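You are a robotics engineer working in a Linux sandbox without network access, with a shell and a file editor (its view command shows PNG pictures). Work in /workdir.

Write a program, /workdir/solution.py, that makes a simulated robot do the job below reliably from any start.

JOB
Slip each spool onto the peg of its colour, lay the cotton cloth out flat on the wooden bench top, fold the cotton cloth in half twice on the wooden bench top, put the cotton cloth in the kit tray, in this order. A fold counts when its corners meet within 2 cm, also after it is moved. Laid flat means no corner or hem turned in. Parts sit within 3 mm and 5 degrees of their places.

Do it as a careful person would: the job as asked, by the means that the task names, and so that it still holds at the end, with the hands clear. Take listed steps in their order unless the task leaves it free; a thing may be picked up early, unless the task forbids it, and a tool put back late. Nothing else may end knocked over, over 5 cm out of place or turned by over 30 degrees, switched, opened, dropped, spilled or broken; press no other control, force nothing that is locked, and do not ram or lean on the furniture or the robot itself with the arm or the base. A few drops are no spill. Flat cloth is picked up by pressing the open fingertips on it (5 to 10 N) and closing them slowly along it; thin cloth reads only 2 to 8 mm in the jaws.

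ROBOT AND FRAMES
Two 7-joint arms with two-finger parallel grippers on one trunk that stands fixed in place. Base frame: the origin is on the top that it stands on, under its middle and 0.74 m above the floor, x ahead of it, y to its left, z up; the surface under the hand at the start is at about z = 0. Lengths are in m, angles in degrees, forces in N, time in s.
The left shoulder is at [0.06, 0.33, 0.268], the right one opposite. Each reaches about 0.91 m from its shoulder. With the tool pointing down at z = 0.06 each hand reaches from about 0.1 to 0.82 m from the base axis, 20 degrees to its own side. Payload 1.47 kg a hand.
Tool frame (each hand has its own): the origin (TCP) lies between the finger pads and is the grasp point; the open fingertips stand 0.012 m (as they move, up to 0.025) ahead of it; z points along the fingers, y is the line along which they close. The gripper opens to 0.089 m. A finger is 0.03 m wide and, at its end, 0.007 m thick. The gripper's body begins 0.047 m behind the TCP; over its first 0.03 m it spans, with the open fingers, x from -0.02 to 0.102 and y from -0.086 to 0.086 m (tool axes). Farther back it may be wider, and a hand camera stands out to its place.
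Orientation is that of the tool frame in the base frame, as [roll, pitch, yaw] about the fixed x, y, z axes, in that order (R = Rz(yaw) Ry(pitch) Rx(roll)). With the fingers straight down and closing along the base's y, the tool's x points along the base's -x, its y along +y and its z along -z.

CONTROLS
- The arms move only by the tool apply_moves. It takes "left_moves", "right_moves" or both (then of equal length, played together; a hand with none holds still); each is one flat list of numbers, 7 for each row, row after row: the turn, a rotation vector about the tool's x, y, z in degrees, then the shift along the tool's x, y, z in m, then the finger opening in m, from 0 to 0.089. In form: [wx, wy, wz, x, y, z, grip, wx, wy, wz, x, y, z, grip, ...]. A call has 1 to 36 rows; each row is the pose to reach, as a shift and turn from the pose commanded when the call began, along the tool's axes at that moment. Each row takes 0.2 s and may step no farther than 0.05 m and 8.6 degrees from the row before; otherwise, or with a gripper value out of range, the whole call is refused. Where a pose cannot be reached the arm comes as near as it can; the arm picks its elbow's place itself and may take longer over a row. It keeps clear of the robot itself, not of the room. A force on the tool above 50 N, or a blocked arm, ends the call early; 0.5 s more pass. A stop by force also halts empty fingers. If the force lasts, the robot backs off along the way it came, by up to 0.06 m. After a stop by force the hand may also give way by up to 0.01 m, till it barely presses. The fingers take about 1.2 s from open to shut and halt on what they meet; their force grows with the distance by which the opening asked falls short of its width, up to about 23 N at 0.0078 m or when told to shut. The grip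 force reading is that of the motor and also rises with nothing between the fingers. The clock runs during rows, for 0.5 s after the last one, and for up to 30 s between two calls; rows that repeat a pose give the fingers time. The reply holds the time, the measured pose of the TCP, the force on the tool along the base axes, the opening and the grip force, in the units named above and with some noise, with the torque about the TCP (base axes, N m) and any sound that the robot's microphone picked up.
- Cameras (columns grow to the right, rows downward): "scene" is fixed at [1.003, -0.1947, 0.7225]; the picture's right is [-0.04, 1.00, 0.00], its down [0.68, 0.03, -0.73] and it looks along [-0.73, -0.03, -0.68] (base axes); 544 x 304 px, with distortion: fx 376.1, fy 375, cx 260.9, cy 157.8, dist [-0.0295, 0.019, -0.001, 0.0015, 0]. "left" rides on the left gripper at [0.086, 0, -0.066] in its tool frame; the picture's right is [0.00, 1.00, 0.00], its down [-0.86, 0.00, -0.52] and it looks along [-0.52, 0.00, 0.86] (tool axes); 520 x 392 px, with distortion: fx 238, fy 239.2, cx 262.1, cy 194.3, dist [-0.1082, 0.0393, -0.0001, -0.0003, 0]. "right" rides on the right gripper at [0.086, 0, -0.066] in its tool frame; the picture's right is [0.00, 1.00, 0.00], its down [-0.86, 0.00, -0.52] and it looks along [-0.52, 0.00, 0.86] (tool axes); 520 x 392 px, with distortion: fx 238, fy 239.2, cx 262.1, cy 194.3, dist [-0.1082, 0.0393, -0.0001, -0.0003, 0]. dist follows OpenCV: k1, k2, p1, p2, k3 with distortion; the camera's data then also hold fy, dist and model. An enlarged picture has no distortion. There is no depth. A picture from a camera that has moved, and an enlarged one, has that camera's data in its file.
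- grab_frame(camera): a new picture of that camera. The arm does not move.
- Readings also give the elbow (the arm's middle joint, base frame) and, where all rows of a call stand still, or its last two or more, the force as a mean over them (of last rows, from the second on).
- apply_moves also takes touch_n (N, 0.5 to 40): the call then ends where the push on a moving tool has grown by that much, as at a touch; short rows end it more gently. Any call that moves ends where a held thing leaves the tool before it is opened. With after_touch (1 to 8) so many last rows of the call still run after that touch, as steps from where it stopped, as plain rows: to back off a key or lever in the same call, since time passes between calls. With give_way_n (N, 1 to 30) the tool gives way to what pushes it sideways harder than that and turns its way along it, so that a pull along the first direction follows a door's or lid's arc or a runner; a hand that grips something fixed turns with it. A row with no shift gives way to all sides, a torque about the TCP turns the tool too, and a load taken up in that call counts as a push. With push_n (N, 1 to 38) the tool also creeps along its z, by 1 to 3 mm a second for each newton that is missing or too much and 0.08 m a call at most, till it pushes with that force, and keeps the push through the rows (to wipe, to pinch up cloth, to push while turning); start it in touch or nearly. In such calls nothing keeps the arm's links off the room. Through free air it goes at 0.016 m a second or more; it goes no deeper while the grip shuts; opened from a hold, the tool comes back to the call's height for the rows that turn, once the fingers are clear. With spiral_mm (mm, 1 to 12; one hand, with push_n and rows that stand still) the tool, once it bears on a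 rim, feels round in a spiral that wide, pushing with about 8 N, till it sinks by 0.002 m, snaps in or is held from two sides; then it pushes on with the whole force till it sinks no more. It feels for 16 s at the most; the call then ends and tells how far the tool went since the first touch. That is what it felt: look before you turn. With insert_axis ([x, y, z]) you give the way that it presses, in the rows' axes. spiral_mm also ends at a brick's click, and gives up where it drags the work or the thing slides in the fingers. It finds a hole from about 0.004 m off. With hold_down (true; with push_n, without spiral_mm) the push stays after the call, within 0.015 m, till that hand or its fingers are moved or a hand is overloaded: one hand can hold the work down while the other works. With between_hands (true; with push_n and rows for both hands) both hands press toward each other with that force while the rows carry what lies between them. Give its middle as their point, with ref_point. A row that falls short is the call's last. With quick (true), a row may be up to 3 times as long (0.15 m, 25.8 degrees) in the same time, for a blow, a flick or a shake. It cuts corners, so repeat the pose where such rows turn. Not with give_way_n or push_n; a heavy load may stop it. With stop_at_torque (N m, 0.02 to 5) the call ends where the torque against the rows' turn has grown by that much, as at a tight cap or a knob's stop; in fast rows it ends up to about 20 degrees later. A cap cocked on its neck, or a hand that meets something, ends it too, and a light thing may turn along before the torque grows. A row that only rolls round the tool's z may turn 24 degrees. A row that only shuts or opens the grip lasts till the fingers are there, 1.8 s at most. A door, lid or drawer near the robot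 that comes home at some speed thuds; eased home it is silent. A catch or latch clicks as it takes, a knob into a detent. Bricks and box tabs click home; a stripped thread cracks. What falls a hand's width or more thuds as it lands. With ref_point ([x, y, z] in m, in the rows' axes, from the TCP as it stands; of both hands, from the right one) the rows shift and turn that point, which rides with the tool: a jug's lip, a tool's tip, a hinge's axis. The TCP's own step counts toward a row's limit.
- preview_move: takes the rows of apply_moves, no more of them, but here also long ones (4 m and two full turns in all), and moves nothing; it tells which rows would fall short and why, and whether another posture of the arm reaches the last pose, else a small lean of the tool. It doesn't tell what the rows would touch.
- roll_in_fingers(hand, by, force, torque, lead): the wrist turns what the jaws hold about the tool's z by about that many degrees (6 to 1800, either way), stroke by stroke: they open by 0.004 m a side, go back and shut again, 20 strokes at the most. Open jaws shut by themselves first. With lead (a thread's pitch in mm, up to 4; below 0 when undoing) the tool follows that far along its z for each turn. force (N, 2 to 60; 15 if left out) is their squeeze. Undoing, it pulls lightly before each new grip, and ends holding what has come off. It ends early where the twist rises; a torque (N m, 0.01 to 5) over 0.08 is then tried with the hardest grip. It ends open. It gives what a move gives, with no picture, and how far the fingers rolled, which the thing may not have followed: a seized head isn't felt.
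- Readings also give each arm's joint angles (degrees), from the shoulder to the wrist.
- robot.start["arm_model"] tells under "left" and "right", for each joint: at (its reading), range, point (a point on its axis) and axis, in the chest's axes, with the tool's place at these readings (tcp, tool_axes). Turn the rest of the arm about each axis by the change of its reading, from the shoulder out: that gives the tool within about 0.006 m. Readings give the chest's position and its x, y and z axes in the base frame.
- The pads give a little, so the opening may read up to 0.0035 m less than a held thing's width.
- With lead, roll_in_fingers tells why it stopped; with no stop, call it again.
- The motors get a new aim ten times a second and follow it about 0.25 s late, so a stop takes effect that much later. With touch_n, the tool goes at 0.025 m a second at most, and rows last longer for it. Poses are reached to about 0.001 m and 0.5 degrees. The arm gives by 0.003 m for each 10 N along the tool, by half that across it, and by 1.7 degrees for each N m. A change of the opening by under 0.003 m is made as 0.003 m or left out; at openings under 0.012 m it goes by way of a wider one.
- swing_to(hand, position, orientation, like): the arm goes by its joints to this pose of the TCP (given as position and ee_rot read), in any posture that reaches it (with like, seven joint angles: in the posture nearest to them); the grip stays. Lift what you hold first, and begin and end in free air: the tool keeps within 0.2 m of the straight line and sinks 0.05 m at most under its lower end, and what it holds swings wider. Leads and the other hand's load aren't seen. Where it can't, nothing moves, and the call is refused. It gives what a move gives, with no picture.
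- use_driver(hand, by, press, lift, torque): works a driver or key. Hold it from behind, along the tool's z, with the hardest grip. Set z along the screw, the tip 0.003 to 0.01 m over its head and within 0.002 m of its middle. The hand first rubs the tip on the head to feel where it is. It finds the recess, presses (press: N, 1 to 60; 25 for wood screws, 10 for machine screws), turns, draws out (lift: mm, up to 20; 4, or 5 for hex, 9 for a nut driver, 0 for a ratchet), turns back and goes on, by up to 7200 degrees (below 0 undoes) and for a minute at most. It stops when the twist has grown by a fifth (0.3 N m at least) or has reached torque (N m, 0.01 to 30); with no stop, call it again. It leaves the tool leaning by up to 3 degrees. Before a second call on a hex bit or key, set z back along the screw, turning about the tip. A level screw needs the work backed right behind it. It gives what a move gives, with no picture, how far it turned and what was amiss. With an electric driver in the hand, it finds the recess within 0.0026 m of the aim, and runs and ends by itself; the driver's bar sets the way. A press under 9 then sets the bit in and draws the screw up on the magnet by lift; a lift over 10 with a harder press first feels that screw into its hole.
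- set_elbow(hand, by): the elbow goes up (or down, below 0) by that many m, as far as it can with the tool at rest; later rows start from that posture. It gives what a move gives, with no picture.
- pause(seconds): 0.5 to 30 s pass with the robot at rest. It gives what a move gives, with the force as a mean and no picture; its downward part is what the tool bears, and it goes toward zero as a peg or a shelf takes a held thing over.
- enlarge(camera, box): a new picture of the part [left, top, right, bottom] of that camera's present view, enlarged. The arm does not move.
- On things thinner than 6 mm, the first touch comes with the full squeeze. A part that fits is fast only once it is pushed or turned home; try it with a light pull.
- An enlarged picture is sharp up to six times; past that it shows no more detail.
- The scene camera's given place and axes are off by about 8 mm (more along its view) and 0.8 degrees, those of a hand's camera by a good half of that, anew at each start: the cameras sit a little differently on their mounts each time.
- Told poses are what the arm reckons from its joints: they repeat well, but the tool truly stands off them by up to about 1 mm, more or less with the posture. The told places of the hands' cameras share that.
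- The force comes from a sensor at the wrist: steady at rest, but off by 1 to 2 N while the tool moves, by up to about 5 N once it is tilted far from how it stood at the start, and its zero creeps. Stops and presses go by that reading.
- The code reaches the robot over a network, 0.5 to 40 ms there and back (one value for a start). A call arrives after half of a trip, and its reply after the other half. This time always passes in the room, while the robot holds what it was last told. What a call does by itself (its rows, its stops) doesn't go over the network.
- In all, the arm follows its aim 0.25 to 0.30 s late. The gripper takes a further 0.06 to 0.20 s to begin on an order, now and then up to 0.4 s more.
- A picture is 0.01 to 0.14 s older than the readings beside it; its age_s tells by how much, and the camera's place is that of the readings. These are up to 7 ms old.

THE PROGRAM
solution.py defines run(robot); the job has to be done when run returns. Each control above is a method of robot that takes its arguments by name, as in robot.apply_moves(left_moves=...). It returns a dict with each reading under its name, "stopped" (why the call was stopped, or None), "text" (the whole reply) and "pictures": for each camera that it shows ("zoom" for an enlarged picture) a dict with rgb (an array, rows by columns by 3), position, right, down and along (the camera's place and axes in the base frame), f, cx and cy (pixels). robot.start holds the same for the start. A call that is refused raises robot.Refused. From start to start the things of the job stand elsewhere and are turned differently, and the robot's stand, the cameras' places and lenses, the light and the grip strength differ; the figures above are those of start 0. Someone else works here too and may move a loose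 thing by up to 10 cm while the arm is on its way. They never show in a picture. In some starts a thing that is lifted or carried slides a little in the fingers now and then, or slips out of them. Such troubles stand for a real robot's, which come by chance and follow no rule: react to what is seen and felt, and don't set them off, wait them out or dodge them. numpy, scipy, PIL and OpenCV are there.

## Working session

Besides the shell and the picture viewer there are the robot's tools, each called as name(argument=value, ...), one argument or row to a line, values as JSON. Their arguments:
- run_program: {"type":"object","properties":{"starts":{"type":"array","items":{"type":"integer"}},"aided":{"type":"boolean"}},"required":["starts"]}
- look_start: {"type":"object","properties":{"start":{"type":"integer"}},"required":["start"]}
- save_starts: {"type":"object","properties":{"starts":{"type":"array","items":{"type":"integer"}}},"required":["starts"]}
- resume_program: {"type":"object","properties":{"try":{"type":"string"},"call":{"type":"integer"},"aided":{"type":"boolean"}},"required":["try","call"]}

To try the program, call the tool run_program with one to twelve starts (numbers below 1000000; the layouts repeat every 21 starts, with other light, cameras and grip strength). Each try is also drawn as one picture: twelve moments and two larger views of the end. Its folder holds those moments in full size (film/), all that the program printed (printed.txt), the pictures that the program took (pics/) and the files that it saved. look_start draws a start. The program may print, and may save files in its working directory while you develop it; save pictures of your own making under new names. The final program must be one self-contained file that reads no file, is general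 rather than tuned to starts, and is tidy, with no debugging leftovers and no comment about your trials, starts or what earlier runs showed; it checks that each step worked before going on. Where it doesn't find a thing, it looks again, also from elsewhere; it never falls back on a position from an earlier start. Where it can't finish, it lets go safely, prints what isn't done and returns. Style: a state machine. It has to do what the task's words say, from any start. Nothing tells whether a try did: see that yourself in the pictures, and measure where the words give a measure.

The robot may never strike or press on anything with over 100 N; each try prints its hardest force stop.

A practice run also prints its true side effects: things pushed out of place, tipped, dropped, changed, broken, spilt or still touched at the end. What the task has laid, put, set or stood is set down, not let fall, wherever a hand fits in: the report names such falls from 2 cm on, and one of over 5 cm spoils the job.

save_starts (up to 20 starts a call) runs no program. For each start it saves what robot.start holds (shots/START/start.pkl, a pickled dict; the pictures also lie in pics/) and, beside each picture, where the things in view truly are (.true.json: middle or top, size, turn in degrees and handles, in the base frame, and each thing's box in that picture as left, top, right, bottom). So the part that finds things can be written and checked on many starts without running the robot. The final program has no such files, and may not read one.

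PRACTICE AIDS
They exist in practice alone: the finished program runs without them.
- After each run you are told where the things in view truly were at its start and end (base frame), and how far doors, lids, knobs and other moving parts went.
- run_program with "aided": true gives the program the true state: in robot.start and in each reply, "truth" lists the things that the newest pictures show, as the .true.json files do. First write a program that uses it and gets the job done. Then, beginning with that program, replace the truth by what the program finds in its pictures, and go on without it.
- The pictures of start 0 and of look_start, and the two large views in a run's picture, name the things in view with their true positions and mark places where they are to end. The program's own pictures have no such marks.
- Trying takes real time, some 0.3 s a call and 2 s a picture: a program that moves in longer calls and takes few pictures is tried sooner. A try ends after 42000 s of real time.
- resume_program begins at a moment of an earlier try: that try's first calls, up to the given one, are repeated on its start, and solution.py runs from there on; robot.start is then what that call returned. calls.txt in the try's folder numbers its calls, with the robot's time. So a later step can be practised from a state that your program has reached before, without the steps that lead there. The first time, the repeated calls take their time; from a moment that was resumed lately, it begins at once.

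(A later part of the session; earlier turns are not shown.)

```bash
cd /workdir; cat src/d_outline.py src/e_bench.py src/f_spools.py
```

```text
# ---------------------------------------------------------------- finding the cloth

BLUE = (-0.35, 0.62)
SIZE = 0.355

Corner = collections.namedtuple('Corner', 'place index inward onward clean')
Corner.__doc__ = """A point of the outline, with the directions of the outline before and after it, both leading away from it."""


def fit_line(points):
    """A point and a direction; strays count little."""
    line = cv2.fitLine((points * 1000).astype(np.float32), cv2.DIST_FAIR, 1.0, 0.01, 0.01).ravel().astype(float)
    return line[2:] / 1000, line[:2] * np.sign(line[:2] @ (points[-1] - points[0]) + 1e-12)


def crossing(first, second):
    (a, u), (b, v) = first, second
    return a + u * ((b - a) @ perp(v)) / (u @ perp(v))


def cloth_mask(chart, view):
    """Where blue cloth and its white stripes are, and where the picture shows nothing of the bench."""
    rgb, inside = view.sample(chart.points, 0.003)
    rgb = blur(rgb, 0.6)
    red, blue = np.moveaxis(tint(rgb), -1, 0)
    dyed = cv2.morphologyEx(((blue - red > 0.68) & (red < -0.15) & (blue > 0.35)).astype(np.uint8), cv2.MORPH_OPEN, disc(1))
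    black = cv2.morphologyEx(((rgb[..., 2] < 0.45) & (dyed == 0)).astype(np.uint8), cv2.MORPH_OPEN, disc(0.004 / chart.step))
    near = cv2.dilate(dyed, disc(0.014 / chart.step)) > 0
    mask = near & (blue - red > 0.3) & (red < -0.08) & (blue > 0.1) & (black == 0)
    return rgb, cv2.morphologyEx(mask.astype(np.uint8), cv2.MORPH_OPEN, disc(1)), ~inside | (black > 0)


class Cloth:
    """The cloth as seen from above: its outline (anticlockwise, a point each millimetre) and the run of its stripes."""

    def __init__(self, view, centre, half):
        self.view, self.chart = view, Chart(centre, half, max(0.001, half / 350))
        rgb, mask, hidden = cloth_mask(self.chart, view)
        contours = cv2.findContours(mask, cv2.RETR_EXTERNAL, cv2.CHAIN_APPROX_NONE)[0]
        contour = max(contours, key=cv2.contourArea, default=np.zeros((1, 1, 2), np.int32))
        self.area = cv2.contourArea(contour) * self.chart.step ** 2
        if self.area < 0.001:
            raise Trouble('the cloth is not in view')
        self.mask = cv2.drawContours(np.zeros_like(mask), [contour], -1, 1, -1)
        self.centre = self.chart.points[self.mask > 0].mean(0)
        line = ndimage.gaussian_filter1d(self.chart.place(contour[::-1, 0]), 1.2, axis=0, mode='wrap')
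        run = np.r_[0, np.cumsum(np.linalg.norm(np.diff(line, axis=0), axis=1))]
        self.outline = np.array([np.interp(np.arange(0, run[-1], 0.001), run, axis) for axis in line.T]).T
        hidden = cv2.dilate(np.pad(hidden[1:-1, 1:-1], 1, constant_values=True).astype(np.uint8), disc(4))
        self.cut = self.chart.read(hidden, self.outline) > 0
        self.white = blur(np.log(rgb[..., 0] / rgb[..., 2]), 0.8)
        down, right = np.gradient(self.white)
        core = cv2.erode(self.mask, disc(0.0055 / self.chart.step))
        self.flow = np.array([down ** 2 - right ** 2, -2 * down * right, down ** 2 + right ** 2]) * core

    def along(self, first, last):
        return self.outline[np.arange(first, last, np.sign(last - first)) % len(self.outline)]

    def stripes(self, centre, radius):
        """The direction of the stripes near this place, and how well they agree on it (0 to 1)."""
        near = cv2.circle(np.zeros_like(self.mask), np.round(self.chart.pixel(centre)).astype(int), int(radius / self.chart.step), 1, -1)
        flow = self.flow[:, near > 0].sum(1)
        return towards(bearing(flow) / 2), np.hypot(*flow[:2]) / (flow[2] + 1e-9)

    def corners(self):
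        """The points where the outline turns. A clean one is square, with straight edges and stripes along one of them."""
        before, after = (np.roll(self.outline, k, axis=0) - self.outline for k in (20, -20))
        angle = np.degrees(np.arctan2(after[:, 0] * before[:, 1] - after[:, 1] * before[:, 0], np.sum(after * before, axis=1))) % 360
        found = []
        for i in np.flatnonzero((angle < 140) & (angle == ndimage.minimum_filter1d(angle, 31, mode='wrap'))):
            if self.cut[np.arange(i - 25, i + 25) % len(self.cut)].any():
                continue
            arms = [self.along(i + 5 * way, i + 42 * way) for way in (-1, 1)]
            lines = [fit_line(arm) for arm in arms]
            (_, inward), (_, onward) = lines
            crooked = max(np.std((arm - point) @ perp(way)) for arm, (point, way) in zip(arms, lines))
            run, even = self.stripes(self.outline[i] + 0.022 * (inward + onward), 0.02)
            askew = min(abs(run @ inward), abs(run @ onward))
            clean = even * np.exp(-(inward @ onward / 0.35) ** 2 - (crooked / 0.002) ** 2 - (askew / 0.35) ** 2)
            place = crossing(*lines) if clean > 0.4 else self.outline[i]
            found.append(Corner(place, i, inward, onward, float(clean)))
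        return found

    def hems(self):
        """Pairs of corners that may end one hem across the stripes, the likeliest first, as (worth, first, second)."""
        count = len(self.outline)
        tangent = np.roll(self.outline, -5, axis=0) - np.roll(self.outline, 5, axis=0)
        doubled = 2 * np.arctan2(tangent[:, 1], tangent[:, 0])
        flow = [self.chart.read(blur(part, 0.005 / self.chart.step), self.outline) for part in self.flow]
        square = -(flow[0] * np.cos(doubled) + flow[1] * np.sin(doubled)) / (flow[2] + 1e-9)
        found = []
        for a, b in itertools.permutations(self.corners(), 2):
            arc = np.arange(a.index, a.index + (b.index - a.index) % count) % count
            if dist(a.place, b.place) < 0.11:
                continue
            worth = np.sum(square[arc] + 0.2) / 355 - max(len(arc) - 380, 0) / 100
            for corner, hem in ((a, a.onward), (b, b.inward)):
                run = self.stripes(corner.place + 0.022 * (corner.inward + corner.onward), 0.02)[0]
                worth += corner.clean * (0.5 if abs(run @ hem) < 0.7 else 0.15)
            found.append((worth, a, b))
        return sorted(found, key=lambda pair: -pair[0])

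    def frame(self):
        """The four straight edges nearest to the outline: their crossings (anticlockwise), and how far the outline falls short of each."""
        box = cv2.boxPoints(cv2.minAreaRect((self.outline * 1000).astype(np.float32))) / 1000
        nearest = sorted(np.linalg.norm(self.outline - corner, axis=1).argmin() for corner in box)
        lines = []
        for first, last in zip(nearest, nearest[1:] + [nearest[0] + len(self.outline)]):
            if last - first < 40:
                return None
            lines.append(fit_line(self.along(first + 10, last - 10)))
        if any(abs(lines[k - 1][1] @ lines[k][1]) > 0.5 for k in range(4)):
            return None
        corners = np.array([crossing(lines[k - 1], lines[k]) for k in range(4)])
        return corners, np.array([np.linalg.norm(self.outline - corner, axis=1).min() for corner in corners])

    def rectangle(self, short, long, fault):
        """The corners (anticlockwise), if the outline keeps within `fault` of a rectangle whose sides lie in these ranges."""
        frame = self.frame()
        if frame is None or self.cut.any():
            return None
        corners, gaps = frame
        sides = np.roll(corners, 1, axis=0) - corners
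        lengths = np.sort(np.linalg.norm(sides, axis=1))
        fits = short[0] <= lengths[0] and lengths[1] <= short[1] and long[0] <= lengths[2] and lengths[3] <= long[1]
        astray = np.min([np.abs((self.outline - corner) @ perp(unit(side))) for corner, side in zip(corners, sides)], axis=0)
        return corners if fits and max(gaps.max(), astray.max()) <= fault else None


def hanging_share(view, left, right):
    """How much of the cloth shows in the upright plane below these two fingertips."""
    places = np.linspace(left[:2] + [0, 0.03], right[:2] - [0, 0.03], 130)
    heights = np.arange(left[2], 0.0, -0.003)
    rgb = view.sample(np.broadcast_to(places, (len(heights), *places.shape)), heights[:, None])[0]
    red, blue = np.moveaxis(tint(blur(rgb, 1.5)), -1, 0)
    return np.sum((blue - red > 0.5) & (red < -0.12)) * 0.003 * dist(*places[:2]) / (SIZE * (SIZE - 0.03))


# ---------------------------------------------------------------- the workplace

class Workplace:
    """The bench, the tray and the cloth as last seen, and the ways to look at them."""
    SURVEY = [(0.45, 0.4, 0.28, -70, 0), (0.45, 0.28, 0.4, 0, 12), (0.48, 0.18, 0.28, 70, 0), (0.5, 0.16, 0.17, 40, 0)]

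    def __init__(self, rig):
        self.rig, self.eyes = rig, Eyes(rig)
        self.tray = self.cloth_at = None

    def tour(self, poses, aside=0.0):
        """Pictures from both hands at each of these mirrored poses."""
        views = {hand: [] for hand in HANDS}
        for x, y, z, turn, lean in poses:
            if self.rig.reach({h: dict(p=[x + aside, (y + aside) * SIDE[h], z], yaw=180 + turn * SIDE[h], lean=(lean, 0), grip=OPEN, ease=True)
                               for h in HANDS}):
                for hand in HANDS:
                    views[hand].append(self.eyes.wide(hand))
        return views

    def survey(self, aside):
        """Finds the tray, the cloth and the edges of the bench, and how the hand cameras sit on their mounts."""
        views = self.tour(self.SURVEY, aside)
        self.tray = self._any_tray(views['left'] + views['right'])
        for hand in HANDS:
            chart = Chart([0.42, 0.3 * SIDE[hand]], [0.3, 0.55], 0.002)
            fix = calibrate(views[hand], chart, self.tray.distance(chart.points) > 0.03)
            if fix is None:
                raise Trouble(f'the {hand} camera sees too little bare wood')
            self.eyes.fix[hand] = fix
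            views[hand] = [view.refixed(fix) for view in views[hand]]
        self.rig.front, self.rig.right_edge = bench_edges(views['right'], Chart([0.5, -0.5], [0.25, 0.5], 0.002))
        self.cloth_at = self._any_cloth(views['right'] + views['left'])

    def _any_tray(self, views):
        """The tray from these views, or else from a better look at where they show its coloured discs."""
        def better():
            discs = [point for view in views for point, _ in find_discs(view, view.middle(), 0.35)]
            for turn in (0, 35, -35) if discs else ():
                yield self.look(np.median(discs, axis=0), 0.3, turn=turn)

        for view in itertools.chain(sorted(views, key=lambda view: -view.position[2])[:4], better()):
            tray = find_tray(view, view.middle(), 0.35, self.tray)
            if tray:
                return tray
        raise Trouble('the tray is not in view')

    def _any_cloth(self, views):
        seen = []
        for view in views:
            with contextlib.suppress(Trouble):
                seen.append(Cloth(view, view.middle(), 0.5))
        if not seen:
            raise Trouble('the cloth is not in view')
        return max(seen, key=lambda cloth: cloth.area).centre

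    def feel_front(self):
        """Finds the front edge of the bench exactly, by touching it lightly with shut fingers."""
        rig = self.rig
        above = dict(tip=[rig.front + 0.04, -0.3, 0.06], yaw=180, lean=(6, 0), grip=0.0)
        down = {'right': at_height(above, -0.015, step=0.006)}
        if not self.alone('right', above, down):
            raise Trouble('the front edge is out of reach')
        rig.go(down, touch_n=4)
        touched = rig.move({'right': dict(by=[-0.05, 0, 0], step=0.004)}, touch_n=3)
        x, _, z = rig.position('right')
        rig.go({'right': [dict(by=[0.02, 0, 0]), dict(z=0.1)]})
        felt = x - z * np.tan(np.radians(6)) - 0.0185
        if not touched or abs(felt - rig.front) > 0.012:
            rig.front = (rig.front + felt) / 2
            raise Trouble('the front edge is not where it was seen')
        rig.front = felt

    def room(self, points):
        """How far these points are from the tray, the robot's feet and the right edge of the bench."""
        posts = [np.linalg.norm(points - post, axis=-1) - 0.075 for post in [arm.base for arm in self.rig.arm.values()] + [(0, 0)]]
        return np.min([points[..., 1] - self.rig.right_edge, self.tray.distance(points), *posts], axis=0)

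    def lanes(self, depth, half, wanted=-0.06):
        """Values of y at which the bench is free for `half` to each side and for `depth` from its front edge, the best first."""
        lane = Chart([self.rig.front - depth / 2, 0], [depth / 2, half], 0.01).points
        rooms = {y: self.room(lane + [0, y]).min() for y in np.arange(-0.6, 0.1, 0.015)}
        free = [y for y, room in rooms.items() if room > 0.004]
        if not free:
            raise Trouble('there is no room for the cloth on the bench')
        return sorted(free, key=lambda y: abs(y - wanted) + 2 * max(0.035 - rooms[y], 0))

    def strain(self, hand, point, near, far):
        """How far this point is outside the ring in which the hand works easily."""
        radius = dist(point, self.rig.arm[hand].base)
        return max(near - radius, 0) + max(radius - far, 0)

    def parked(self, hand, azimuth=5):
        heading = SIDE[hand] * azimuth
        return dict(p=[*(self.rig.arm[hand].base + 0.42 * towards(heading)), 0.27], yaw=heading + 180, grip=OPEN)

    def alone(self, hand, way, *stages):
        """Takes one hand to this waypoint and parks the other clear of it and of the stages after it. Returns whether it did."""
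        return any(self.rig.reach({hand: way, OTHER[hand]: self.parked(OTHER[hand], azimuth)}, *stages) for azimuth in (5, 30, 55))

    def look(self, centre, half, heading=None, turn=0, hand=None, grip=OPEN):
        """A picture from above of what lies within `half` of this place, square to `heading` if that is given."""
        hands = [hand] if hand else HANDS if centre[1] > 0.05 else HANDS[::-1]
        height = np.clip(half / 0.46, 0.25, 0.53)
        for hand, shift in itertools.product(hands, (0, 0.04, -0.04, 0.08, -0.08, 0.12, -0.12, 0.16, -0.16, 0.2, -0.2, 0.25, -0.25)):
            yaw = self.rig.arm[hand].azimuth(centre) + 180 + turn
            if heading is not None:
                yaw += (heading - yaw + 45) % 90 - 45
            lean = (np.degrees(np.arctan2(shift, height)) - 17) * towards(yaw)
            tcp = [*(centre - shift * towards(yaw)), height] - tool_axes(yaw, *lean) @ self.eyes.mount[hand].position
            if self.alone(hand, dict(p=tcp, yaw=yaw, lean=lean, grip=grip)):
                return self.eyes.close(hand, centre, half)
        raise Trouble('no place to look from')

    def see_tray(self, hand=None, grip=OPEN):
        for half, turn in ((0.2, 0), (0.3, 35), (0.3, -35)):
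            view = self.look(self.tray.centre, half, turn=turn, hand=hand, grip=grip)
            tray = find_tray(view, self.tray.centre, half + 0.05, self.tray)
            if tray:
                self.tray = tray
                return view
        raise Trouble('the tray is not in view')

    def mind_tray(self):
        """Keeps the hands clear of the tray and its spools, wherever the parked left hand now sees them."""
        view = self.eyes.wide('left')
        self.tray = find_tray(view, self.tray.centre, 0.3, self.tray) or self.tray
        self.rig.things = np.vstack([Rig.POLE, self.tray.balls()])

    def see_cloth(self, half=0.25, heading=None):
        """The cloth from above; where a part of it is out of sight, from elsewhere too."""
        seen = []
        for turn in (0, 0, 40, -40):
            try:
                seen.append(Cloth(self.look(self.cloth_at, half, heading, turn), self.cloth_at, half + 0.1))
            except Trouble:
                self.cloth_at, heading = self._any_cloth(sum(self.tour(self.SURVEY[:3]).values(), [])), None
                continue
            self.cloth_at, half, heading = seen[-1].centre, min(half + 0.06, 0.3), None
            if not seen[-1].cut.any():
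                return seen[-1]
        if not seen:
            raise Trouble('the cloth is not in view')
        return max(seen, key=lambda cloth: cloth.area)


# ---------------------------------------------------------------- putting spools on pegs

class Spools:
    """Heights here are those of the middle of the finger pads."""
    LOOK, CARRY, OVER_PEG, HOLD = 0.135, 0.104, 0.09, 0.04
    SEATED = 0.06
    JAWS = 0.056
    TILTS = range(0, 33, 4)

    def __init__(self, rig, place):
        self.rig, self.place, self.eyes = rig, place, place.eyes
        self.hand = min(HANDS, key=lambda h: dist(rig.arm[h].base, place.tray.centre))

    def way(self, spot, z, tilt, **more):
        """The pads over this spot, with the fingers tilted towards the arm's base."""
        azimuth = self.rig.arm[self.hand].azimuth(spot)
        lean = -tilt * towards(azimuth)
        return dict(p=[*spot, z] - 0.012 * tool_axes(azimuth + 180, *lean)[:, 2], yaw=azimuth + 180, lean=lean, **more)

    def height(self):
        return self.rig.position(self.hand)[2] + 0.012 * self.rig.axes(self.hand)[2, 2]

    def tilt_for(self, *spots):
        """The least tilt with which the hand can go down at each of these spots in turn."""
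        for tilt in self.TILTS:
            if self.rig.can({self.hand: [self.way(spot, z, tilt) for spot in spots for z in (self.CARRY, self.HOLD, self.CARRY + 0.01)]}):
                return tilt
        raise Trouble('a spool or its peg is out of reach')

    def holds(self):
        return self.rig.grip[self.hand] < 0.01 and 0.026 < self.rig.width(self.hand) < 0.04

    def mount(self, spot):
        """Takes the spool that stands at about this spot to the peg of its colour."""
        rig, hand = self.rig, self.hand
        if not any(self.place.alone(hand, self.way(spot, self.LOOK, tilt, grip=self.JAWS)) for tilt in self.TILTS):
            raise Trouble('a spool is out of reach')
        view = self.eyes.close(hand, spot, 0.035, (TRAY_FLOOR, SPOOL_TOP))
        spot = min(find_spools(view, spot, 0.035), key=lambda seen: dist(seen, spot), default=None)
        colour = None if spot is None else twine_colour(view, spot)
        if colour is None:
            raise Trouble('the spool is not where it was')
        tilt = self.tilt_for(spot, self.place.tray.pegs[colour])
        rig.go({hand: [self.way(spot, self.CARRY, tilt), self.way(spot, 0.068, tilt, step=0.02)]})
        rig.go({hand: self.way(spot, self.HOLD, tilt, step=0.005)}, touch_n=7)
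        rig.move({hand: dict(grip=0.0)})
        try:
            self.deliver(colour, tilt)
        except Trouble:
            self.put_down(tilt)
            raise
        rig.move({hand: dict(grip=0.045)})
        rig.go({hand: dict(z=self.CARRY + 0.012)})

    def deliver(self, colour, tilt):
        rig, hand = self.rig, self.hand
        for _ in range(3):
            if not self.holds():
                raise Trouble('no spool in the fingers')
            peg = self.place.tray.pegs[colour]
            rig.go({hand: [dict(z=max(rig.position(hand)[2], self.CARRY + 0.012)), self.way(peg, self.CARRY, tilt)]})
            view = self.eyes.close(hand, peg, 0.04, (TRAY_FLOOR,))
            found = [seen for seen, own in find_discs(view, peg, 0.05) if own == colour]
            if not found:
                self.place.see_tray(hand, grip=0.0)
            elif self.slip_on(found[0], tilt):
                return
        raise Trouble('the spool does not go onto its peg')

    def slip_on(self, peg, tilt):
        rig, hand = self.rig, self.hand
        rig.go({hand: [self.way(peg, self.CARRY - 0.004, tilt), dict(rows=2)]})
        for force in (3, 9):
            if self.height() > self.SEATED:
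                rig.move({hand: dict(z=0.05, step=0.004)}, touch_n=force)
        if self.height() > self.SEATED and self.holds():
            rig.move({hand: dict(rows=4)}, push_n=8, spiral_mm=5, insert_axis=(-rig.axes(hand)[2]).tolist())
        if self.HOLD + 0.004 < self.height() < 0.079:
            rig.move({hand: dict(z=0.05, step=0.004)}, touch_n=6)
        return self.holds() and self.height() < self.SEATED

    def put_down(self, tilt):
        """Stands a spool that is still in the fingers on a free part of the tray's floor."""
        rig, hand, tray = self.rig, self.hand, self.place.tray
        if self.holds():
            spots = [tray.bay + 0.07 * (i * tray.along + j * tray.across) for i, j in itertools.product((-1, 0, 1), repeat=2)]
            spots.sort(key=lambda spot: -min([dist(spot, other) for other in tray.loose], default=0))
            for spot in spots:
                ways = [dict(z=max(rig.position(hand)[2], self.CARRY + 0.012)), self.way(spot, self.CARRY, tilt)]
                if rig.can({hand: ways}, {hand: dict(z=0.045)}):
                    rig.move({hand: ways})
                    break
            rig.move({hand: dict(z=0.045, step=0.005)}, touch_n=3)
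        rig.move({hand: dict(grip=self.JAWS)})
```

```bash
cd /workdir; cat src/g_cloth.py src/i_job.py
```

```text
# ---------------------------------------------------------------- laying the cloth flat

def abreast(middle, heading, span, z, yaws, **more):
    """Waypoints for both hands, `span` apart along `heading` (from right to left); yaws count from that heading."""
    return {h: dict(p=[*(middle + SIDE[h] * towards(heading) * span / 2), z], yaw=heading + yaws[h], **more) for h in HANDS}


def in_turn(*steps):
    return {hand: [step[hand] for step in steps] for hand in steps[0]}


def both(*ways):
    return {hand: list(ways) for hand in HANDS}


class Fingers:
    """Pinching cloth up from the bench, sliding it along under pressed fingertips, and letting go of it."""
    JAWS = 0.05
    ONE_LAYER = 0.0014

    def __init__(self, rig, place):
        self.rig, self.place = rig, place

    def grips(self, hand, spot, closing, jaws=JAWS):
        """The ways to stand the open fingers on this spot, closing along this heading, each with its cost."""
        found, azimuth = [], self.rig.arm[hand].azimuth(spot)
        for yaw, lean in itertools.product((closing + 90, closing - 90), (0, 12, -12, 24, -24)):
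            way = dict(tip=[*(spot + 0.008 * np.sign(lean) * towards(yaw)), 0.008], yaw=yaw, lean=lean * towards(yaw), grip=jaws)
            pose = self.rig.pose_at(hand, way)
            if self.rig.posture(hand, pose) is not None:
                found.append((abs(lean) / 12 + abs(wrap(yaw - azimuth - 180)) / 200, way))
        return sorted(found, key=lambda grip: grip[0])

    def stances(self, grips):
        """The safe ways to use one of these grips for each hand at once, the cheapest for each set of yaws."""
        found = {}
        for picks in sorted(itertools.product(*grips.values()), key=lambda picks: sum(cost for cost, _ in picks)):
            ways = {hand: way for hand, (_, way) in zip(grips, picks)}
            yaws = tuple(way['yaw'] for way in ways.values())
            state = yaws not in found and self.rig.stance(self.hover(ways))
            if state and self.rig.can(self.descent(ways), state=state):
                found[yaws] = ways
        return list(found.values())

    @staticmethod
    def hover(ways):
        return {hand: at_height(way, 0.075, ease=True) for hand, way in ways.items()}

    @staticmethod
    def descent(ways):
        return {hand: [at_height(way, way['tip'][2] + 0.014), way] for hand, way in ways.items()}

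    def pinch(self, ways, deeper):
        """From above these waypoints, pinches the cloth up. A hand that stays empty tries again, shifted by `deeper`."""
        rig = self.rig
        for _ in range(3):
            rig.go(self.descent(ways))
            rig.move({h: [dict(rows=5), dict(grip=0.0)] for h in ways}, push_n=7)
            if any(rig.width(h) > 0.018 for h in ways):
                rig.move({h: [dict(rows=2, grip=rig.width(h) * (rig.width(h) > 0.018)), dict(grip=0.0)] for h in ways}, push_n=7)
            rig.move({h: dict(by=[0, 0, 0.014], grip=0.0, rows=2) for h in ways})
            ways = {h: dict(way, tip=np.add(way['tip'], [*deeper[h], 0]), grip=way['grip'] + 0.006)
                    for h, way in ways.items() if rig.width(h) < self.ONE_LAYER}
            if not ways:
                return
            rig.move({h: [dict(grip=way['grip']), at_height(way, 0.03)] for h, way in ways.items()})
        raise Trouble('the fingers did not get hold of the cloth')

    def carry(self, ways):
        self.rig.go(ways)
        if any(map(self.rig.empty, ways)):
            raise Trouble('the cloth slipped out of the fingers')

    def slide(self, ways, paths):
        """Presses the fingertips on the cloth at these waypoints and takes it along the paths. Returns whether they could."""
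        rig, hover = self.rig, self.hover(ways)
        paths = {hand: [dict(rows=5), *path, dict(rows=2)] for hand, path in paths.items()}
        off = {hand: [dict(by=[0, 0, 0.02]), dict(z=0.11, ease=True)] for hand in ways}
        stages = self.descent(ways), paths, off
        if not (rig.reach(hover, *stages) if len(ways) == 2 else self.place.alone(*hover.popitem(), *stages)):
            return False
        rig.go(stages[0])
        rig.go(paths, push_n=5)
        rig.go(off)
        return True

    def let_go(self, home):
        """Lowers whatever cloth is still held onto the bench, opens the fingers and lifts the hands off."""
        rig = self.rig
        shut = [hand for hand in HANDS if rig.grip[hand] < 0.004]
        if shut:
            middle = np.mean([rig.position(hand) for hand in shut], axis=0)
            for share in (1, 0.5, 0) if middle[2] > 0.12 else ():
                ways = {h: [dict(by=[*(share * (home - middle[:2])), 0], ease=True), dict(z=0.08, ease=True)] for h in shut}
                if rig.can(ways):
                    rig.move(ways)
                    break
            ways = {h: dict(z=0.036, step=0.005, ease=True) for h in shut}
            if rig.can(ways):
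                rig.move(ways, touch_n=5)
            rig.move({hand: dict(grip=0.02, rows=2) for hand in shut})
            ways = {h: dict(by=-0.04 * rig.axes(h)[:, 2]) for h in shut}
            if rig.can(ways):
                rig.move(ways)
        rig.rise(HANDS, 0.12)


class Spreading:
    """Hangs the cloth from the corners of a hem and draws it onto the bench till that hem is past the front edge.

    Let go there, the hem falls open by its own weight; then the cloth is slid back onto the bench.
    """
    TAUT = 0.327
    DEPTH = SIZE + 0.014

    def __init__(self, rig, place, fingers):
        self.rig, self.place, self.fingers = rig, place, fingers
        self.overhang = 0.0
        self.laid = False

    def lanes(self):
        return self.place.lanes(self.DEPTH, SIZE / 2)

    def home(self):
        return np.array([self.rig.front - self.DEPTH / 2, self.lanes()[0]])

    @staticmethod
    def spot(corner, first):
        """Where to pinch the first or second corner of a hem, and the heading from there out over the hem."""
        bisector, turn = bearing(corner.inward + corner.onward), 45 if first else -45
        inset = 0.014 if corner.clean > 0.4 else 0.022
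        return corner.place + inset * towards(bisector - turn) + (Fingers.JAWS / 2 + 0.005) * towards(bisector + turn), bisector + turn + 180

    def spread(self, cloth, two_handed):
        """Lays the cloth by its likeliest hem; if both hands cannot get at that, draws one corner nearer."""
        def worth(hem):
            return hem[0] + 0.2 * self.laid * perp(unit(hem[2].place - hem[1].place))[0]

        hems = sorted(cloth.hems(), key=worth, reverse=True)
        for hem in hems[:3 * two_handed]:
            if worth(hem) > worth(hems[0]) - 0.5 and any(self.lay_by(*share) for share in self.shares(*hem[1:])):
                return
        home, pulls = self.home(), []
        if hems:
            ends = self.shares(*hems[0][1:])[0][1]
            for hand in sorted(HANDS, key=lambda h: -self.awkward(h, ends[h][0].place)):
                pulls.append((*ends[hand], home + [-0.02, 0.14 * SIDE[hand]]))
        pulls += [(corner, True, home) for corner in sorted(cloth.corners(), key=lambda corner: -corner.clean)]
        if not any(self.draw(*pull) for pull in pulls):
            raise Trouble('no corner of the cloth is in reach')

    def awkward(self, hand, place):
        return self.place.strain(hand, place, 0.26, 0.6) + self.place.strain(OTHER[hand], place, 0.28, np.inf)

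    @staticmethod
    def shares(a, b):
        """The ways to share out the corners of a hem between the hands, each with the heading that the hem then faces."""
        leftwards = unit(b.place - a.place)[1]
        return ([(0, dict(left=(b, False), right=(a, True)))] * int(leftwards > -0.35)
                + [(180, dict(left=(a, True), right=(b, False)))] * int(leftwards < 0.35))

    def lay_by(self, facing, ends):
        rig, fingers = self.rig, self.fingers
        spots = {hand: self.spot(*ends[hand]) for hand in HANDS}
        span = dist(spots['left'][0], spots['right'][0])
        if span < 0.16:
            return False
        span = np.clip(span, 0.19, 0.29)
        stances = fingers.stances({hand: fingers.grips(hand, *spots[hand]) for hand in HANDS})
        stretch = {'left': dict(by=[0, 0.345 - span, 0], ease=True)}
        off = both(dict(grip=0.03, rows=3), dict(by=[0.012, 0, 0.035], step=0.015), dict(z=0.11, ease=True))
        for lane, ways in itertools.product(self.lanes()[:6], stances):
            yaws = {h: ways[h]['yaw'] + facing - spots[h][1] - 90 for h in HANDS}
            middle = np.array([rig.front - 0.27, lane + (span - self.TAUT) / 2])
            hang = in_turn({h: dict(z=0.1, grip=0.0, ease=True) for h in HANDS}, abreast(middle, 90, span, 0.375, yaws, ease=True))
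            if rig.reach(fingers.hover(ways), fingers.descent(ways), hang, stretch, self.lay_path(lane, yaws, self.TAUT, 0.06), off):
                break
        else:
            return False
        fingers.pinch(ways, {h: 0.005 * unit(corner.inward + corner.onward) for h, (corner, _) in ends.items()})
        fingers.carry(hang)
        for force in (1.2, 2.5):
            if span < 0.3:
                rig.move({'left': dict(by=[0, 0.345 - span, 0], ease=True)}, touch_n=force)
                span = dist(rig.position('left'), rig.position('right'))
        shown = hanging_share(self.place.eyes.scene(), *(rig.position(h) + fingertips(rig.pose(h)) for h in HANDS))
        beyond = np.clip(0.06 - 0.33 * (0.9 - shown), -0.03, 0.06)
        fingers.carry(self.lay_path(lane, yaws, span - 0.003, beyond))
        rig.move(off)
        self.place.cloth_at, self.overhang, self.laid = np.array([rig.front - 0.15, lane]), beyond + 0.05, True
        return True

    def lay_path(self, lane, yaws, span, beyond):
        """From the hang down onto the bench, till the fingertips are this far beyond its front edge."""
        def at(x, z, lean, **more):
            return abreast(np.array([x, lane]), 90, span, z, yaws, lean=(lean, 0), ease=True, **more)

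        end = self.rig.front + beyond - 0.009
        start = max(end - 0.345, 0.275)
        return in_turn(at(start, 0.365, 0, step=0.025), at(start, 0.365, 0, rows=6), at(start + 0.02, 0.335, 0, step=0.02),
                       at(start + 0.07, 0.305, 0, step=0.025), at(end - 0.03, 0.075, 22, step=0.035), at(end, 0.032, 22, step=0.015))

    def draw(self, corner, first, target):
        """Draws a corner towards the target with one hand."""
        rig, fingers = self.rig, self.fingers
        inward = unit(corner.inward + corner.onward)
        spots = [self.spot(corner, first), self.spot(corner, not first), (corner.place + 0.03 * inward, bearing(inward) + 90)]
        t = unit(target - corner.place)
        end = corner.place + t * np.clip(0.6 * dist(target, corner.place), 0.1, 0.28)
        turn = np.clip(wrap(bearing(t) - bearing(-inward)), -50, 50)
        options = [(cost + 0.5 * rank, hand, way) for rank, spot in enumerate(spots) for hand in HANDS for cost, way in fingers.grips(hand, *spot)]
        for (_, hand, way), share in itertools.product(sorted(options, key=lambda option: option[0]), (1, 0)):
            yaw = way['yaw'] + share * turn
            path = {hand: [dict(z=0.07, grip=0.0, step=0.02, ease=True),
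                           dict(p=[*(end - 0.04 * t), 0.07], yaw=yaw, lean=(0, 0), step=0.025, ease=True),
                           dict(p=[*end, 0.031], step=0.02, ease=True)]}
            if self.place.alone(hand, fingers.hover({hand: way})[hand], fingers.descent({hand: way}), path):
                fingers.pinch({hand: way}, {hand: 0.005 * inward})
                rig.go(path)
                rig.move({hand: [dict(grip=0.025, rows=2), dict(z=0.11, ease=True)]})
                self.place.cloth_at, self.laid = (self.place.cloth_at + end) / 2, False
                return True
        return False

    def haul(self, cloth):
        """Slides a cloth that hangs over the front edge back onto the bench, by its rear corners."""
        rig, chart = self.rig, cloth.chart
        corners = {h: cloth.outline[np.argmax(cloth.outline @ [-1, SIDE[h]])] for h in HANDS}
        shift = np.clip(np.mean([corner[0] for corner in corners.values()]) - rig.front + self.DEPTH, 0.015, max(self.overhang + 0.02, 0.03))
        askew = corners['left'][0] - corners['right'][0]
        askew *= abs(askew) < 0.04
        for inset, turn in itertools.product((0.025, 0.045), (0, 60, -60)):
            inner = chart.points[cv2.erode(cloth.mask, disc(inset / chart.step)) > 0]
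            ways, paths = {}, {}
            for h in HANDS if len(inner) else ():
                spot, by = inner[np.argmax(inner @ [-1, SIDE[h]])], [-shift - 0.43 * SIDE[h] * askew, 0.002 * SIDE[h]]
                yaw = rig.arm[h].azimuth(spot) + 180 + SIDE[h] * turn
                leans = [rig.arm[h].ease(np.array([*place, 0.03, yaw, 0, 0, 0]), 21)[4:6] for place in (spot, spot + by)]
                ways[h] = dict(tip=[*spot, 0.008], yaw=yaw, lean=max(leans, key=np.linalg.norm), grip=0.012)
                paths[h] = [dict(by=[*by, 0], step=0.008)]
            if ways and any(self.fingers.slide({h: ways[h] for h in hands}, {h: paths[h] for h in hands})
                            for hands in [HANDS] + [[h] for h in HANDS] * (inset > 0.03 and turn < 0)):
                self.place.cloth_at, self.overhang = self.place.cloth_at - [shift / 2, 0], 0.0
                return
        raise Trouble('the rear of the cloth is out of reach')


# ---------------------------------------------------------------- the state machine

class Job:
    """Each state is a method that does one step and returns the name of the next state."""
    LIMITS = dict(survey=3, mount_spools=8, feel_edge=3, inspect=90, spread=20, haul=20, fold_once=6, bring_out=14, fold_twice=6,
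                  turn_round=5, stow=5, finish=2)
    SHAPES = [((0.343, 0.38), (0.343, 0.38), 0.009), ((0.165, 0.186), (0.34, 0.372), 0.014), ((0.16, 0.19), (0.16, 0.192), 0.016)]

    def __init__(self, robot):
        self.rig = Rig(robot)
        self.place = Workplace(self.rig)
        self.fingers = Fingers(self.rig, self.place)
        self.spreading, self.brink = (part(self.rig, self.place, self.fingers) for part in (Spreading, Brink))
        self.folding, self.stowing = (part(self.rig, self.place, self.fingers, self.brink) for part in (Folding, Stowing))
        self.visits = collections.Counter()
        self.cloth = self.corners = None
        self.folds, self.turned, self.failures = 0, False, 0
        self.done = dict.fromkeys(('spools on their pegs', 'cloth folded twice', 'cloth in the tray'), False)

    def survey(self):
        self.place.survey(aside=0.03 * (self.visits['survey'] - 1))
        return 'mount_spools'

    def mount_spools(self):
        self.place.see_tray()
        tray = self.place.tray
        self.done['spools on their pegs'] = len(tray.filled) == len(tray.pegs)
        if self.done['spools on their pegs']:
            return 'feel_edge'
        if not tray.loose:
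            raise Trouble('a spool is missing')
        spools = Spools(self.rig, self.place)
        while tray.loose:
            spools.mount(tray.loose.pop(0))
        return 'mount_spools'

    def feel_edge(self):
        self.place.feel_front()
        return 'inspect'

    def inspect(self):
        """Looks at the cloth, checks the step before and picks the next one."""
        self.cloth = self.place.see_cloth((0.25, 0.24, 0.17)[self.folds], 0 if self.spreading.laid else None)
        self.place.mind_tray()
        self.corners = self.cloth.rectangle(*self.SHAPES[self.folds])
        if self.corners is None or self.failures >= 3:
            self.folds, self.corners = 0, None
        self.done['cloth folded twice'] = self.folds == 2
        self.done['cloth in the tray'] = self.place.tray.holds(self.cloth.outline)
        if self.folds == 0:
            if self.cloth.outline[:, 0].max() > self.rig.front - 0.003 and self.failures < 2:
                return 'haul'
            return 'spread' if self.corners is None else 'fold_once'
        if self.folds == 2 and self.done['cloth in the tray']:
            return 'finish'
        if self.folds == 2 and not self.turned:
            return 'turn_round'
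        if not self.brink.ready(self.corners):
            return 'bring_out'
        return 'fold_twice' if self.folds == 1 else 'stow'

    def spread(self):
        self.spreading.spread(self.cloth, two_handed=self.failures % 2 == 0)

    def haul(self):
        self.spreading.haul(self.cloth)

    def fold_once(self):
        self.folding.first(self.corners)
        self.folds = 1

    def bring_out(self):
        self.brink.bring(self.corners)

    def fold_twice(self):
        self.folding.second(self.corners)
        self.folds, self.turned = 2, False

    def turn_round(self):
        self.stowing.turn_round(self.corners)
        self.turned = True

    def stow(self):
        self.stowing.stow(self.corners)

    def finish(self):
        self.rig.reach({hand: self.place.parked(hand) for hand in HANDS})
        return 'end'

    def recover(self, state):
        """Lets go of what is held, and returns the state to go on with."""
        early = state in ('survey', 'mount_spools', 'feel_edge')
        with contextlib.suppress(Trouble):
            if early:
                self.rig.rise(HANDS, 0.13)
            else:
                self.failures += 1
                self.fingers.let_go(self.spreading.home())
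        return state if early or state == 'finish' else 'inspect'

    def run(self):
        state = 'survey'
        while self.visits[state] < self.LIMITS.get(state, 0):
            self.visits[state] += 1
            try:
                state = getattr(self, state)()
                if state is None:
                    state, self.failures = 'inspect', 0
            except Trouble as trouble:
                print(f'{state}: {trouble}')
                state = self.recover(state)
        missing = [part for part, done in self.done.items() if not done]
        print('Not done: ' + ', '.join(missing) if missing else 'The job is done.')


def run(robot):
    Job(robot).run()
```

```bash
cd /workdir; cat dev/kinU.py dev/hooks.py dev/resume.py dev/nospools.py dev/stopafter.py dev/build.sh dev/dryall.sh
```

```text
import os; os.environ['OMP_NUM_THREADS']=os.environ['OPENBLAS_NUM_THREADS']='1'
import sys,time; sys.path.insert(0,'/workdir/dev')
from fake import *
ns=load(8,'/workdir/dev/try.py'); globals().update({k:v for k,v in ns.items() if k not in ("print","__name__")})
LAY=[(0.19, 0.24), (0.19, 0.18), (0.14, 0.16), (0.08, 0.11), (0.02, 0.052), (0, 0.025)]
J6=[99]
_i=Arm.inverse
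def inv(self,*a,**k):
    q=_i(self,*a,**k)
    if q is not None: J6[0]=min(J6[0],q[5])
    return q
Arm.inverse=inv
def H(middle,span,z,heading,tilts,toes=(0,0),**more):
    return {h:held(middle,span,z,heading,tilt=t,toe=o,**more)[h] for h,t,o in zip(HANDS,tilts,toes)}
for n in map(int,sys.argv[1:]):
    f=Fake(n,ns); job=Job(f); rig=job.rig; w=f.w; rig.right_edge=w['right']; rig.front=w['front']; t=time.time()
    tray=job.place.tray=Tray(np.array(f.pegs),list(COLOURS),w['tray']-np.mean(f.pegs,0)); rig.things=np.vstack([Rig.POLE,tray.balls()])
    lane=job.place.lanes(0.29,0.13)[0]; front=job.brink.ideal(lane,SIZE/2)[1]; hover,*more=job.brink.stages(front); st0=rig.stance(hover); st0=st0 and rig.can(*more,state=st0)
    tips=job.brink.tips(front); middle,span=middle_of(tips),0.131; top=middle-[0.15,0]
    lift=[held(middle-[b,0],span,z,90,roll=r,tilt=t,toe=6*(r<10),step=0.02) for b,z,r,t in ((0.01,0.02,8,52),(0.08,0.11,50,58),(0.15,0.19,90,60),(0.15,0.24,140,52))]
    st1=st0 and rig.can(in_turn(*lift),state=st0)
    if not st1: print(n,'no lift',Dev.why); continue
    square=(bearing(tray.along)-45)%90+45
    headings=sorted((abs(a)/6+abs(ax+a-90)/30,ax+a) for ax in (square-90,square,square+90) for a in (0,8,-8,15,-15))[:6]
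    out=[]
    for _,hd in headings:
        lead=towards(hd+90); start=tray.bay+(SIZE/4-0.19)*lead; res=[]
        for tl,tr in itertools.product((46,34),(40,32,24)):
            T=np.array([tl,tr]); J6[0]=99
            over=[H(top+[k,k]*(start-top),span,0.24,90+k*(hd-90),52+min(1,2*k)*(T-52),roll=140,step=0.022) for k in (0.25,0.5,0.75,1)]
            lay=[H(tray.bay+(SIZE/4-g)*lead,span,z,hd,T,roll=180-40*g/0.19,step=0.016) for g,z in LAY]
            rel={h:[dict(grip=0.018),dict(by=[*(0.027*SIDE[h]*towards(hd)),0.027],step=0.01),dict(by=[0,0,0.06])] for h in HANDS}
            st=st1;k=0
            for g in (in_turn(*over),in_turn(*lay),rel): st=st and rig.can(g,state=st); k+=bool(st)
            res.append(f'{tl}/{tr}:'+(f'OK{round(J6[0])}' if st else f'{k}{str(Dev.why)[:9]}'))
        out.append(f'{round(hd)}({round(wrap((hd-square)*4)/4)}) '+' '.join(res))
        if sum('OK' in o for o in out)>=2: break
    print(n,round(lane,2),'\n    '.join(out),flush=True)


# ---- development hooks (not part of the final program)
import os, pickle, time, traceback
START = int(os.getcwd().split('start')[-1].split('_')[0])
_LOG = open('log.txt', 'w')
def log(*a): print(' '.join(map(str, a)).replace('np.float64', '').replace('np.', ''), file=_LOG, flush=True)
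def print(*a, **k):
    import builtins
    builtins.print(*a, **(k or dict(file=_LOG, flush=True)))
def mm(x): return np.round(np.asarray(x, float) * 1000).astype(int).tolist()
class Dev: t = 0; n = 0; truth = None; t0 = time.time(); tag = ''; job = None; why = None; cloth = None
def tcloth(): return Dev.cloth
def tspread():
    c = np.array(Dev.cloth['own_corners']); d = sorted(dist(a, b) for i, a in enumerate(c) for b in c[:i]); return mm([d[1], d[-1]])
def show(tag=''):
    c = tcloth()
    if c: log('TRUE', tag, 'call', Dev.n, mm(c['own_corners']), 'open', c['lies_open'], 'top', c['top_z'], 'spread', tspread())
_call = Rig.call
def _logged(self, control, **kw):
    r = _call(self, control, **kw)
    Dev.n += 1
    if r.get('truth'):
        Dev.truth = r['truth']; Dev.cloth = next((t for t in Dev.truth if 'cloth' in t['name'] and 'own_corners' in t), Dev.cloth)
    if 'left_position' in r and not r.get('pictures'):
        opt = ' '.join(f'{k}={v}' for k, v in kw.items() if k not in ('left_moves', 'right_moves', 'like', 'position', 'orientation', 'hand', 'insert_axis'))
        Dev.t = r['time_s']
        for h in HANDS:
            if h + '_moves' in kw or kw.get('hand') == h:
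                log(f"  [{Dev.n}] t={r['time_s']} {h[0]}{' swing' * (control == 'swing_to')} p={self.position(h).round(4).tolist()} o={[round(x) for x in self.pose(h)[3:6]]} F={r[h+'_force']} w={self.width(h)} gf={r[h+'_gripper_force']} j={[round(x) for x in self.joints(h)]} {opt} {'STOP '+r['stopped'][:110] if r['stopped'] else ''}")
        if 'spiral_mm' in kw: log('   TEXT', r.get('text', '')[-300:].replace('\n', ' '))
    return r
Rig.call = _logged
_view = Eyes._view
def _view2(self, hand, picture):
    v = _view(self, hand, picture)
    if type(self.rig.robot).__name__ != 'Fake' or os.environ.get('KEEP'):
        pickle.dump(dict(pic=picture, cam=hand, truth=Dev.truth, wood=v.wood, fix=self.fix[hand], r={k: x for k, x in self.rig.now.items() if k not in ('pictures', 'truth', 'text', 'arm_model')}), open(f"k{Dev.n:03d}_{Dev.tag}_{hand}.pkl", 'wb'))
    return v
Eyes._view = _view2
def explain(rig,balls):
    R=Arm.RADII; out={}
    D=spatial.distance.cdist(balls['left'],balls['right'])-R[:,None]-R; out['arms%s'%(tuple(int(i) for i in np.unravel_index(D.argmin(),D.shape)),)]=D.min()
    out['rack']=(np.linalg.norm(np.maximum(balls['right'][:,:2]-[rig.RACK_FRONT,rig.right_edge-0.015],0),axis=1)-R).min()
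    for h,own in balls.items():
        h=h[0]; out[h+'wall']=(own[:,0]-R).min()-rig.REAR_LIMIT
        out[h+'bench']=(np.linalg.norm(np.maximum(own[Arm.PALM,::2]-[rig.front,0],0),axis=1)-R[Arm.PALM]).min()
        out[h+'sway']=rig.ELBOW_SWAY-abs((own[5,:2]-own[2,:2])@perp(unit(own[11,:2]-own[2,:2])))
        D=spatial.distance.cdist(own,rig.things[:,:3])-R[:,None]-rig.things[:,3]; i,j=np.unravel_index(D.argmin(),D.shape); out[f"{h}{i}{'pole' if j<len(Rig.POLE) else 'spool' if j>=len(rig.things)-4 else 'rim'}"]=D.min()
        out[h+'self']=(np.linalg.norm(own[Arm.HAND,None]-own[:3],axis=2)-R[Arm.HAND,None]-R[:3]).min()+0.015
    k=min(out,key=out.get); return f'{k}{out[k]*1000:.0f}'
class Lazy:
    def __init__(s, *a): s.a = a
    def __repr__(s): return explain(*s.a)
_inv, _gap = Arm.inverse, Rig.gap
def _inv2(self, q, position, rot, **k):
    r = _inv(self, q, position, rot, **k)
    if r is None: Dev.why = f'IK{self.hand[0]}{mm(position)}{np.round(q).astype(int).tolist()}'.replace(' ', '')
    return r
def _gap2(self, balls):
    v = _gap(self, balls)
    if v < 0:
        Dev.why = Lazy(self, dict(balls))
    return v
Arm.inverse, Rig.gap = _inv2, _gap2
def _state(name):
    f = getattr(Job, name)
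    def g(self):
        Dev.job = self; Dev.tag = name + (str(self.folds) if name == 'inspect' else ''); c0 = time.process_time()
        log('STATE', name, 't', Dev.t, 'real', round(time.time() - Dev.t0))
        if name in globals().get('STOP_AT', ()) or time.time() - Dev.t0 > globals().get('MAX_REAL', 5400): return 'end'
        try:
            r = f(self)
        except Trouble as e:
            log('TROUBLE', e, [f'{x.name}:{x.lineno}' for x in traceback.extract_tb(e.__traceback__)[1:]], Dev.why); show('trouble'); raise
        except Exception:
            log('CRASH', traceback.format_exc()); raise
        if name == 'survey':
            p = self.place; log('SURVEY', 'front', mm(self.rig.front), 'right', mm(self.rig.right_edge), 'tray', mm(p.tray.centre), 'cloth', mm(p.cloth_at), {h: (mm(x[:3]), np.degrees(x[3:]).round(2).tolist()) for h, x in p.eyes.fix.items()})
        if name == 'mount_spools': log('SPOOLS', [(mm(t['centre']), t['tilt']) for t in Dev.truth or [] if 'spool' in t['name']], 'filled', self.place.tray.filled, 'pegs', mm(list(self.place.tray.pegs.values())))
        if name == 'feel_edge': log('FRONT', round(self.rig.front, 4))
        if name == 'inspect':
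            c = self.cloth; fr = c.frame()
            log('SEEN', Dev.tag, 'area', round(c.area / SIZE ** 2, 3), 'cut', int(c.cut.sum()), fr and ('corners', mm(fr[0]), 'sides', mm(np.linalg.norm(fr[0] - np.roll(fr[0], 1, 0), axis=1)), 'gaps', mm(fr[1])), '->', r); show(Dev.tag)
        if time.process_time() - c0 > 5: log('  cpu', round(time.process_time() - c0))
        return r
    setattr(Job, name, g)
for _n in Job.LIMITS: _state(_n)
def _trace(cls, name, say):
    f = getattr(cls, name)
    def g(self, *a, **k):
        try: r = f(self, *a, **k)
        except Trouble: log(name.upper(), 'failed', say(self, None, *a, **k)); raise
        log(name.upper(), say(self, r, *a, **k)); return r
    setattr(cls, name, g)
_w = lambda s: [(s.rig.width(h), s.rig.now[h + '_gripper_force']) for h in HANDS]
_trace(Fingers, 'pinch', lambda s, r, ways, d: ({h: (mm(w['tip'][:2]), round(w['yaw']), np.round(w['lean']).tolist()) for h, w in ways.items()}, _w(s)))
_trace(Spreading, 'lay_by', lambda s, r, facing, ends: (r, facing, [(mm(ends[h][0].place), round(ends[h][0].clean, 2)) for h in HANDS], r and (mm(s.place.cloth_at), mm(s.overhang - 0.05))))
_trace(Spreading, 'draw', lambda s, r, c, f, t: (r, mm(c.place), round(c.clean, 2), mm(t)))
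_trace(Brink, 'clamp', lambda s, r, front, *a: (r, {h: mm(x) for h, x in front.items()}, _w(s)) if r is not False else (r, Dev.why))
_trace(Folding, 'first', lambda s, r, *a: mm(s.place.cloth_at))
_trace(Stowing, 'stow', lambda s, r, *a: (mm(s.place.tray.bay), round(bearing(s.place.tray.along)), s.rig.pose('left')[3:6].round().tolist()))
_trace(Spools, 'slip_on', lambda s, r, peg, tilt: (r, np.round(peg * 1000, 1).tolist(), tilt, round(s.height(), 4)))
_share = hanging_share
def hanging_share(view, left, right):
    v = _share(view, left, right); log('HANG', round(v, 3), 'span', mm(dist(left, right))); show('hang')
    pickle.dump(dict(pic=view.picture, cam='scene', truth=Dev.truth, wood=view.wood, tips=(left, right), r={}), open(f'k{Dev.n:03d}_hang_scene.pkl', 'wb')); return v


def resumed(robot, pkl):
    """A Job for a resumed try, with what the earlier try had found."""
    d = pickle.load(open(pkl, 'rb')); s0 = pickle.load(open(f'/workdir/shots/{START}/start.pkl', 'rb')) if START < 40 else None
    for k in ('arm_model', 'chest position'):
        if k not in robot.start: robot.start[k] = s0[k]
    if 'left_position' not in robot.start: robot.start.update(d['r'])
    job = Dev.job = Job(robot); place = job.place
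    line = [l for l in open(os.path.dirname(pkl) + '/log.txt') if l.startswith('SURVEY')][0].split()
    place.front, job.rig.right_edge = int(line[2]) / 1000, int(line[4]) / 1000
    import glob
    for h in HANDS:
        x = pickle.load(open(sorted(glob.glob(os.path.dirname(pkl) + f'/k*_{h}.pkl'))[-1], 'rb'))
        place.eyes.fix[h], place.eyes.wood[h] = x['fix'], x['wood']
        place.eyes.wide(h)
    line = [l for l in open(os.path.dirname(pkl) + '/log.txt') if l.startswith('SPOOLS')][-1]
    pegs = np.array(eval(line.split('pegs')[1])) / 1000
    centre = np.array(eval([l for l in open(os.path.dirname(pkl) + '/log.txt') if l.startswith('SURVEY')][0].split('tray')[1].split('cloth')[0])) / 1000
    place.tray = Tray(pegs, list(COLOURS), centre - pegs.mean(0))
    job.rig.things = np.vstack([Rig.POLE, place.tray.balls()])
    return job
def snap(tag, centre, half=0.06, hands=HANDS, heights=(0, 0.06)):
    Dev.tag = tag
    for h in hands:
        c = centre[h] if isinstance(centre, dict) else centre
        Dev.job.place.eyes.close(h, np.array(c), half, heights)
    show(tag)
def scene(tag, centre, half=0.2, z=0.05):
    rig = Dev.job.rig; p = pickle.load(open(f'/workdir/shots/{START % 21}/start.pkl', 'rb'))['pictures']['scene']
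    q = View(p, np.eye(3), np.ones(3)).project([[*centre, z]])[0]; w = half * 376 / 0.9
    box = [int(np.clip(q[0] - w, 0, 544 - 2 * w)), int(np.clip(q[1] - w * 0.56, 0, 304 - 1.12 * w))]; box += [int(box[0] + 2 * w), int(box[1] + 1.12 * w)]
    if type(rig.robot).__name__ == 'Fake': return
    pic = rig.call('enlarge', camera='scene', box=box)['pictures']['zoom']
    pickle.dump(dict(pic=pic, cam='scene', truth=Dev.truth, r={}), open(f'k{Dev.n:03d}_{tag}_scene.pkl', 'wb')); show(tag)
def _no_spools(self):
    self.place.see_tray(); self.done['spools on their pegs'] = True; return 'feel_edge'
Job.mount_spools = _no_spools
_stow = Job.stow
def _stow_end(self): _stow(self); return 'end'
Job.stow = _stow_end
#!/bin/bash
# build.sh        -> dev/try.py (with hooks) ; build.sh dev -> solution.py with hooks ; build.sh final -> solution.py without
cd /workdir; cat src/*.py dev/hooks.py $2 > dev/try.py
[ "$1" = dev ] && cp dev/try.py solution.py
[ "$1" = final ] && cat src/*.py > solution.py
true
#!/bin/bash
cd /workdir; echo ${@:-$(seq 0 20)} | tr ' ' '\n' | xargs -P 2 -I{} sh -c 'python3 dev/dry.py {} 2>&1 | tail -3' | sort -n
```

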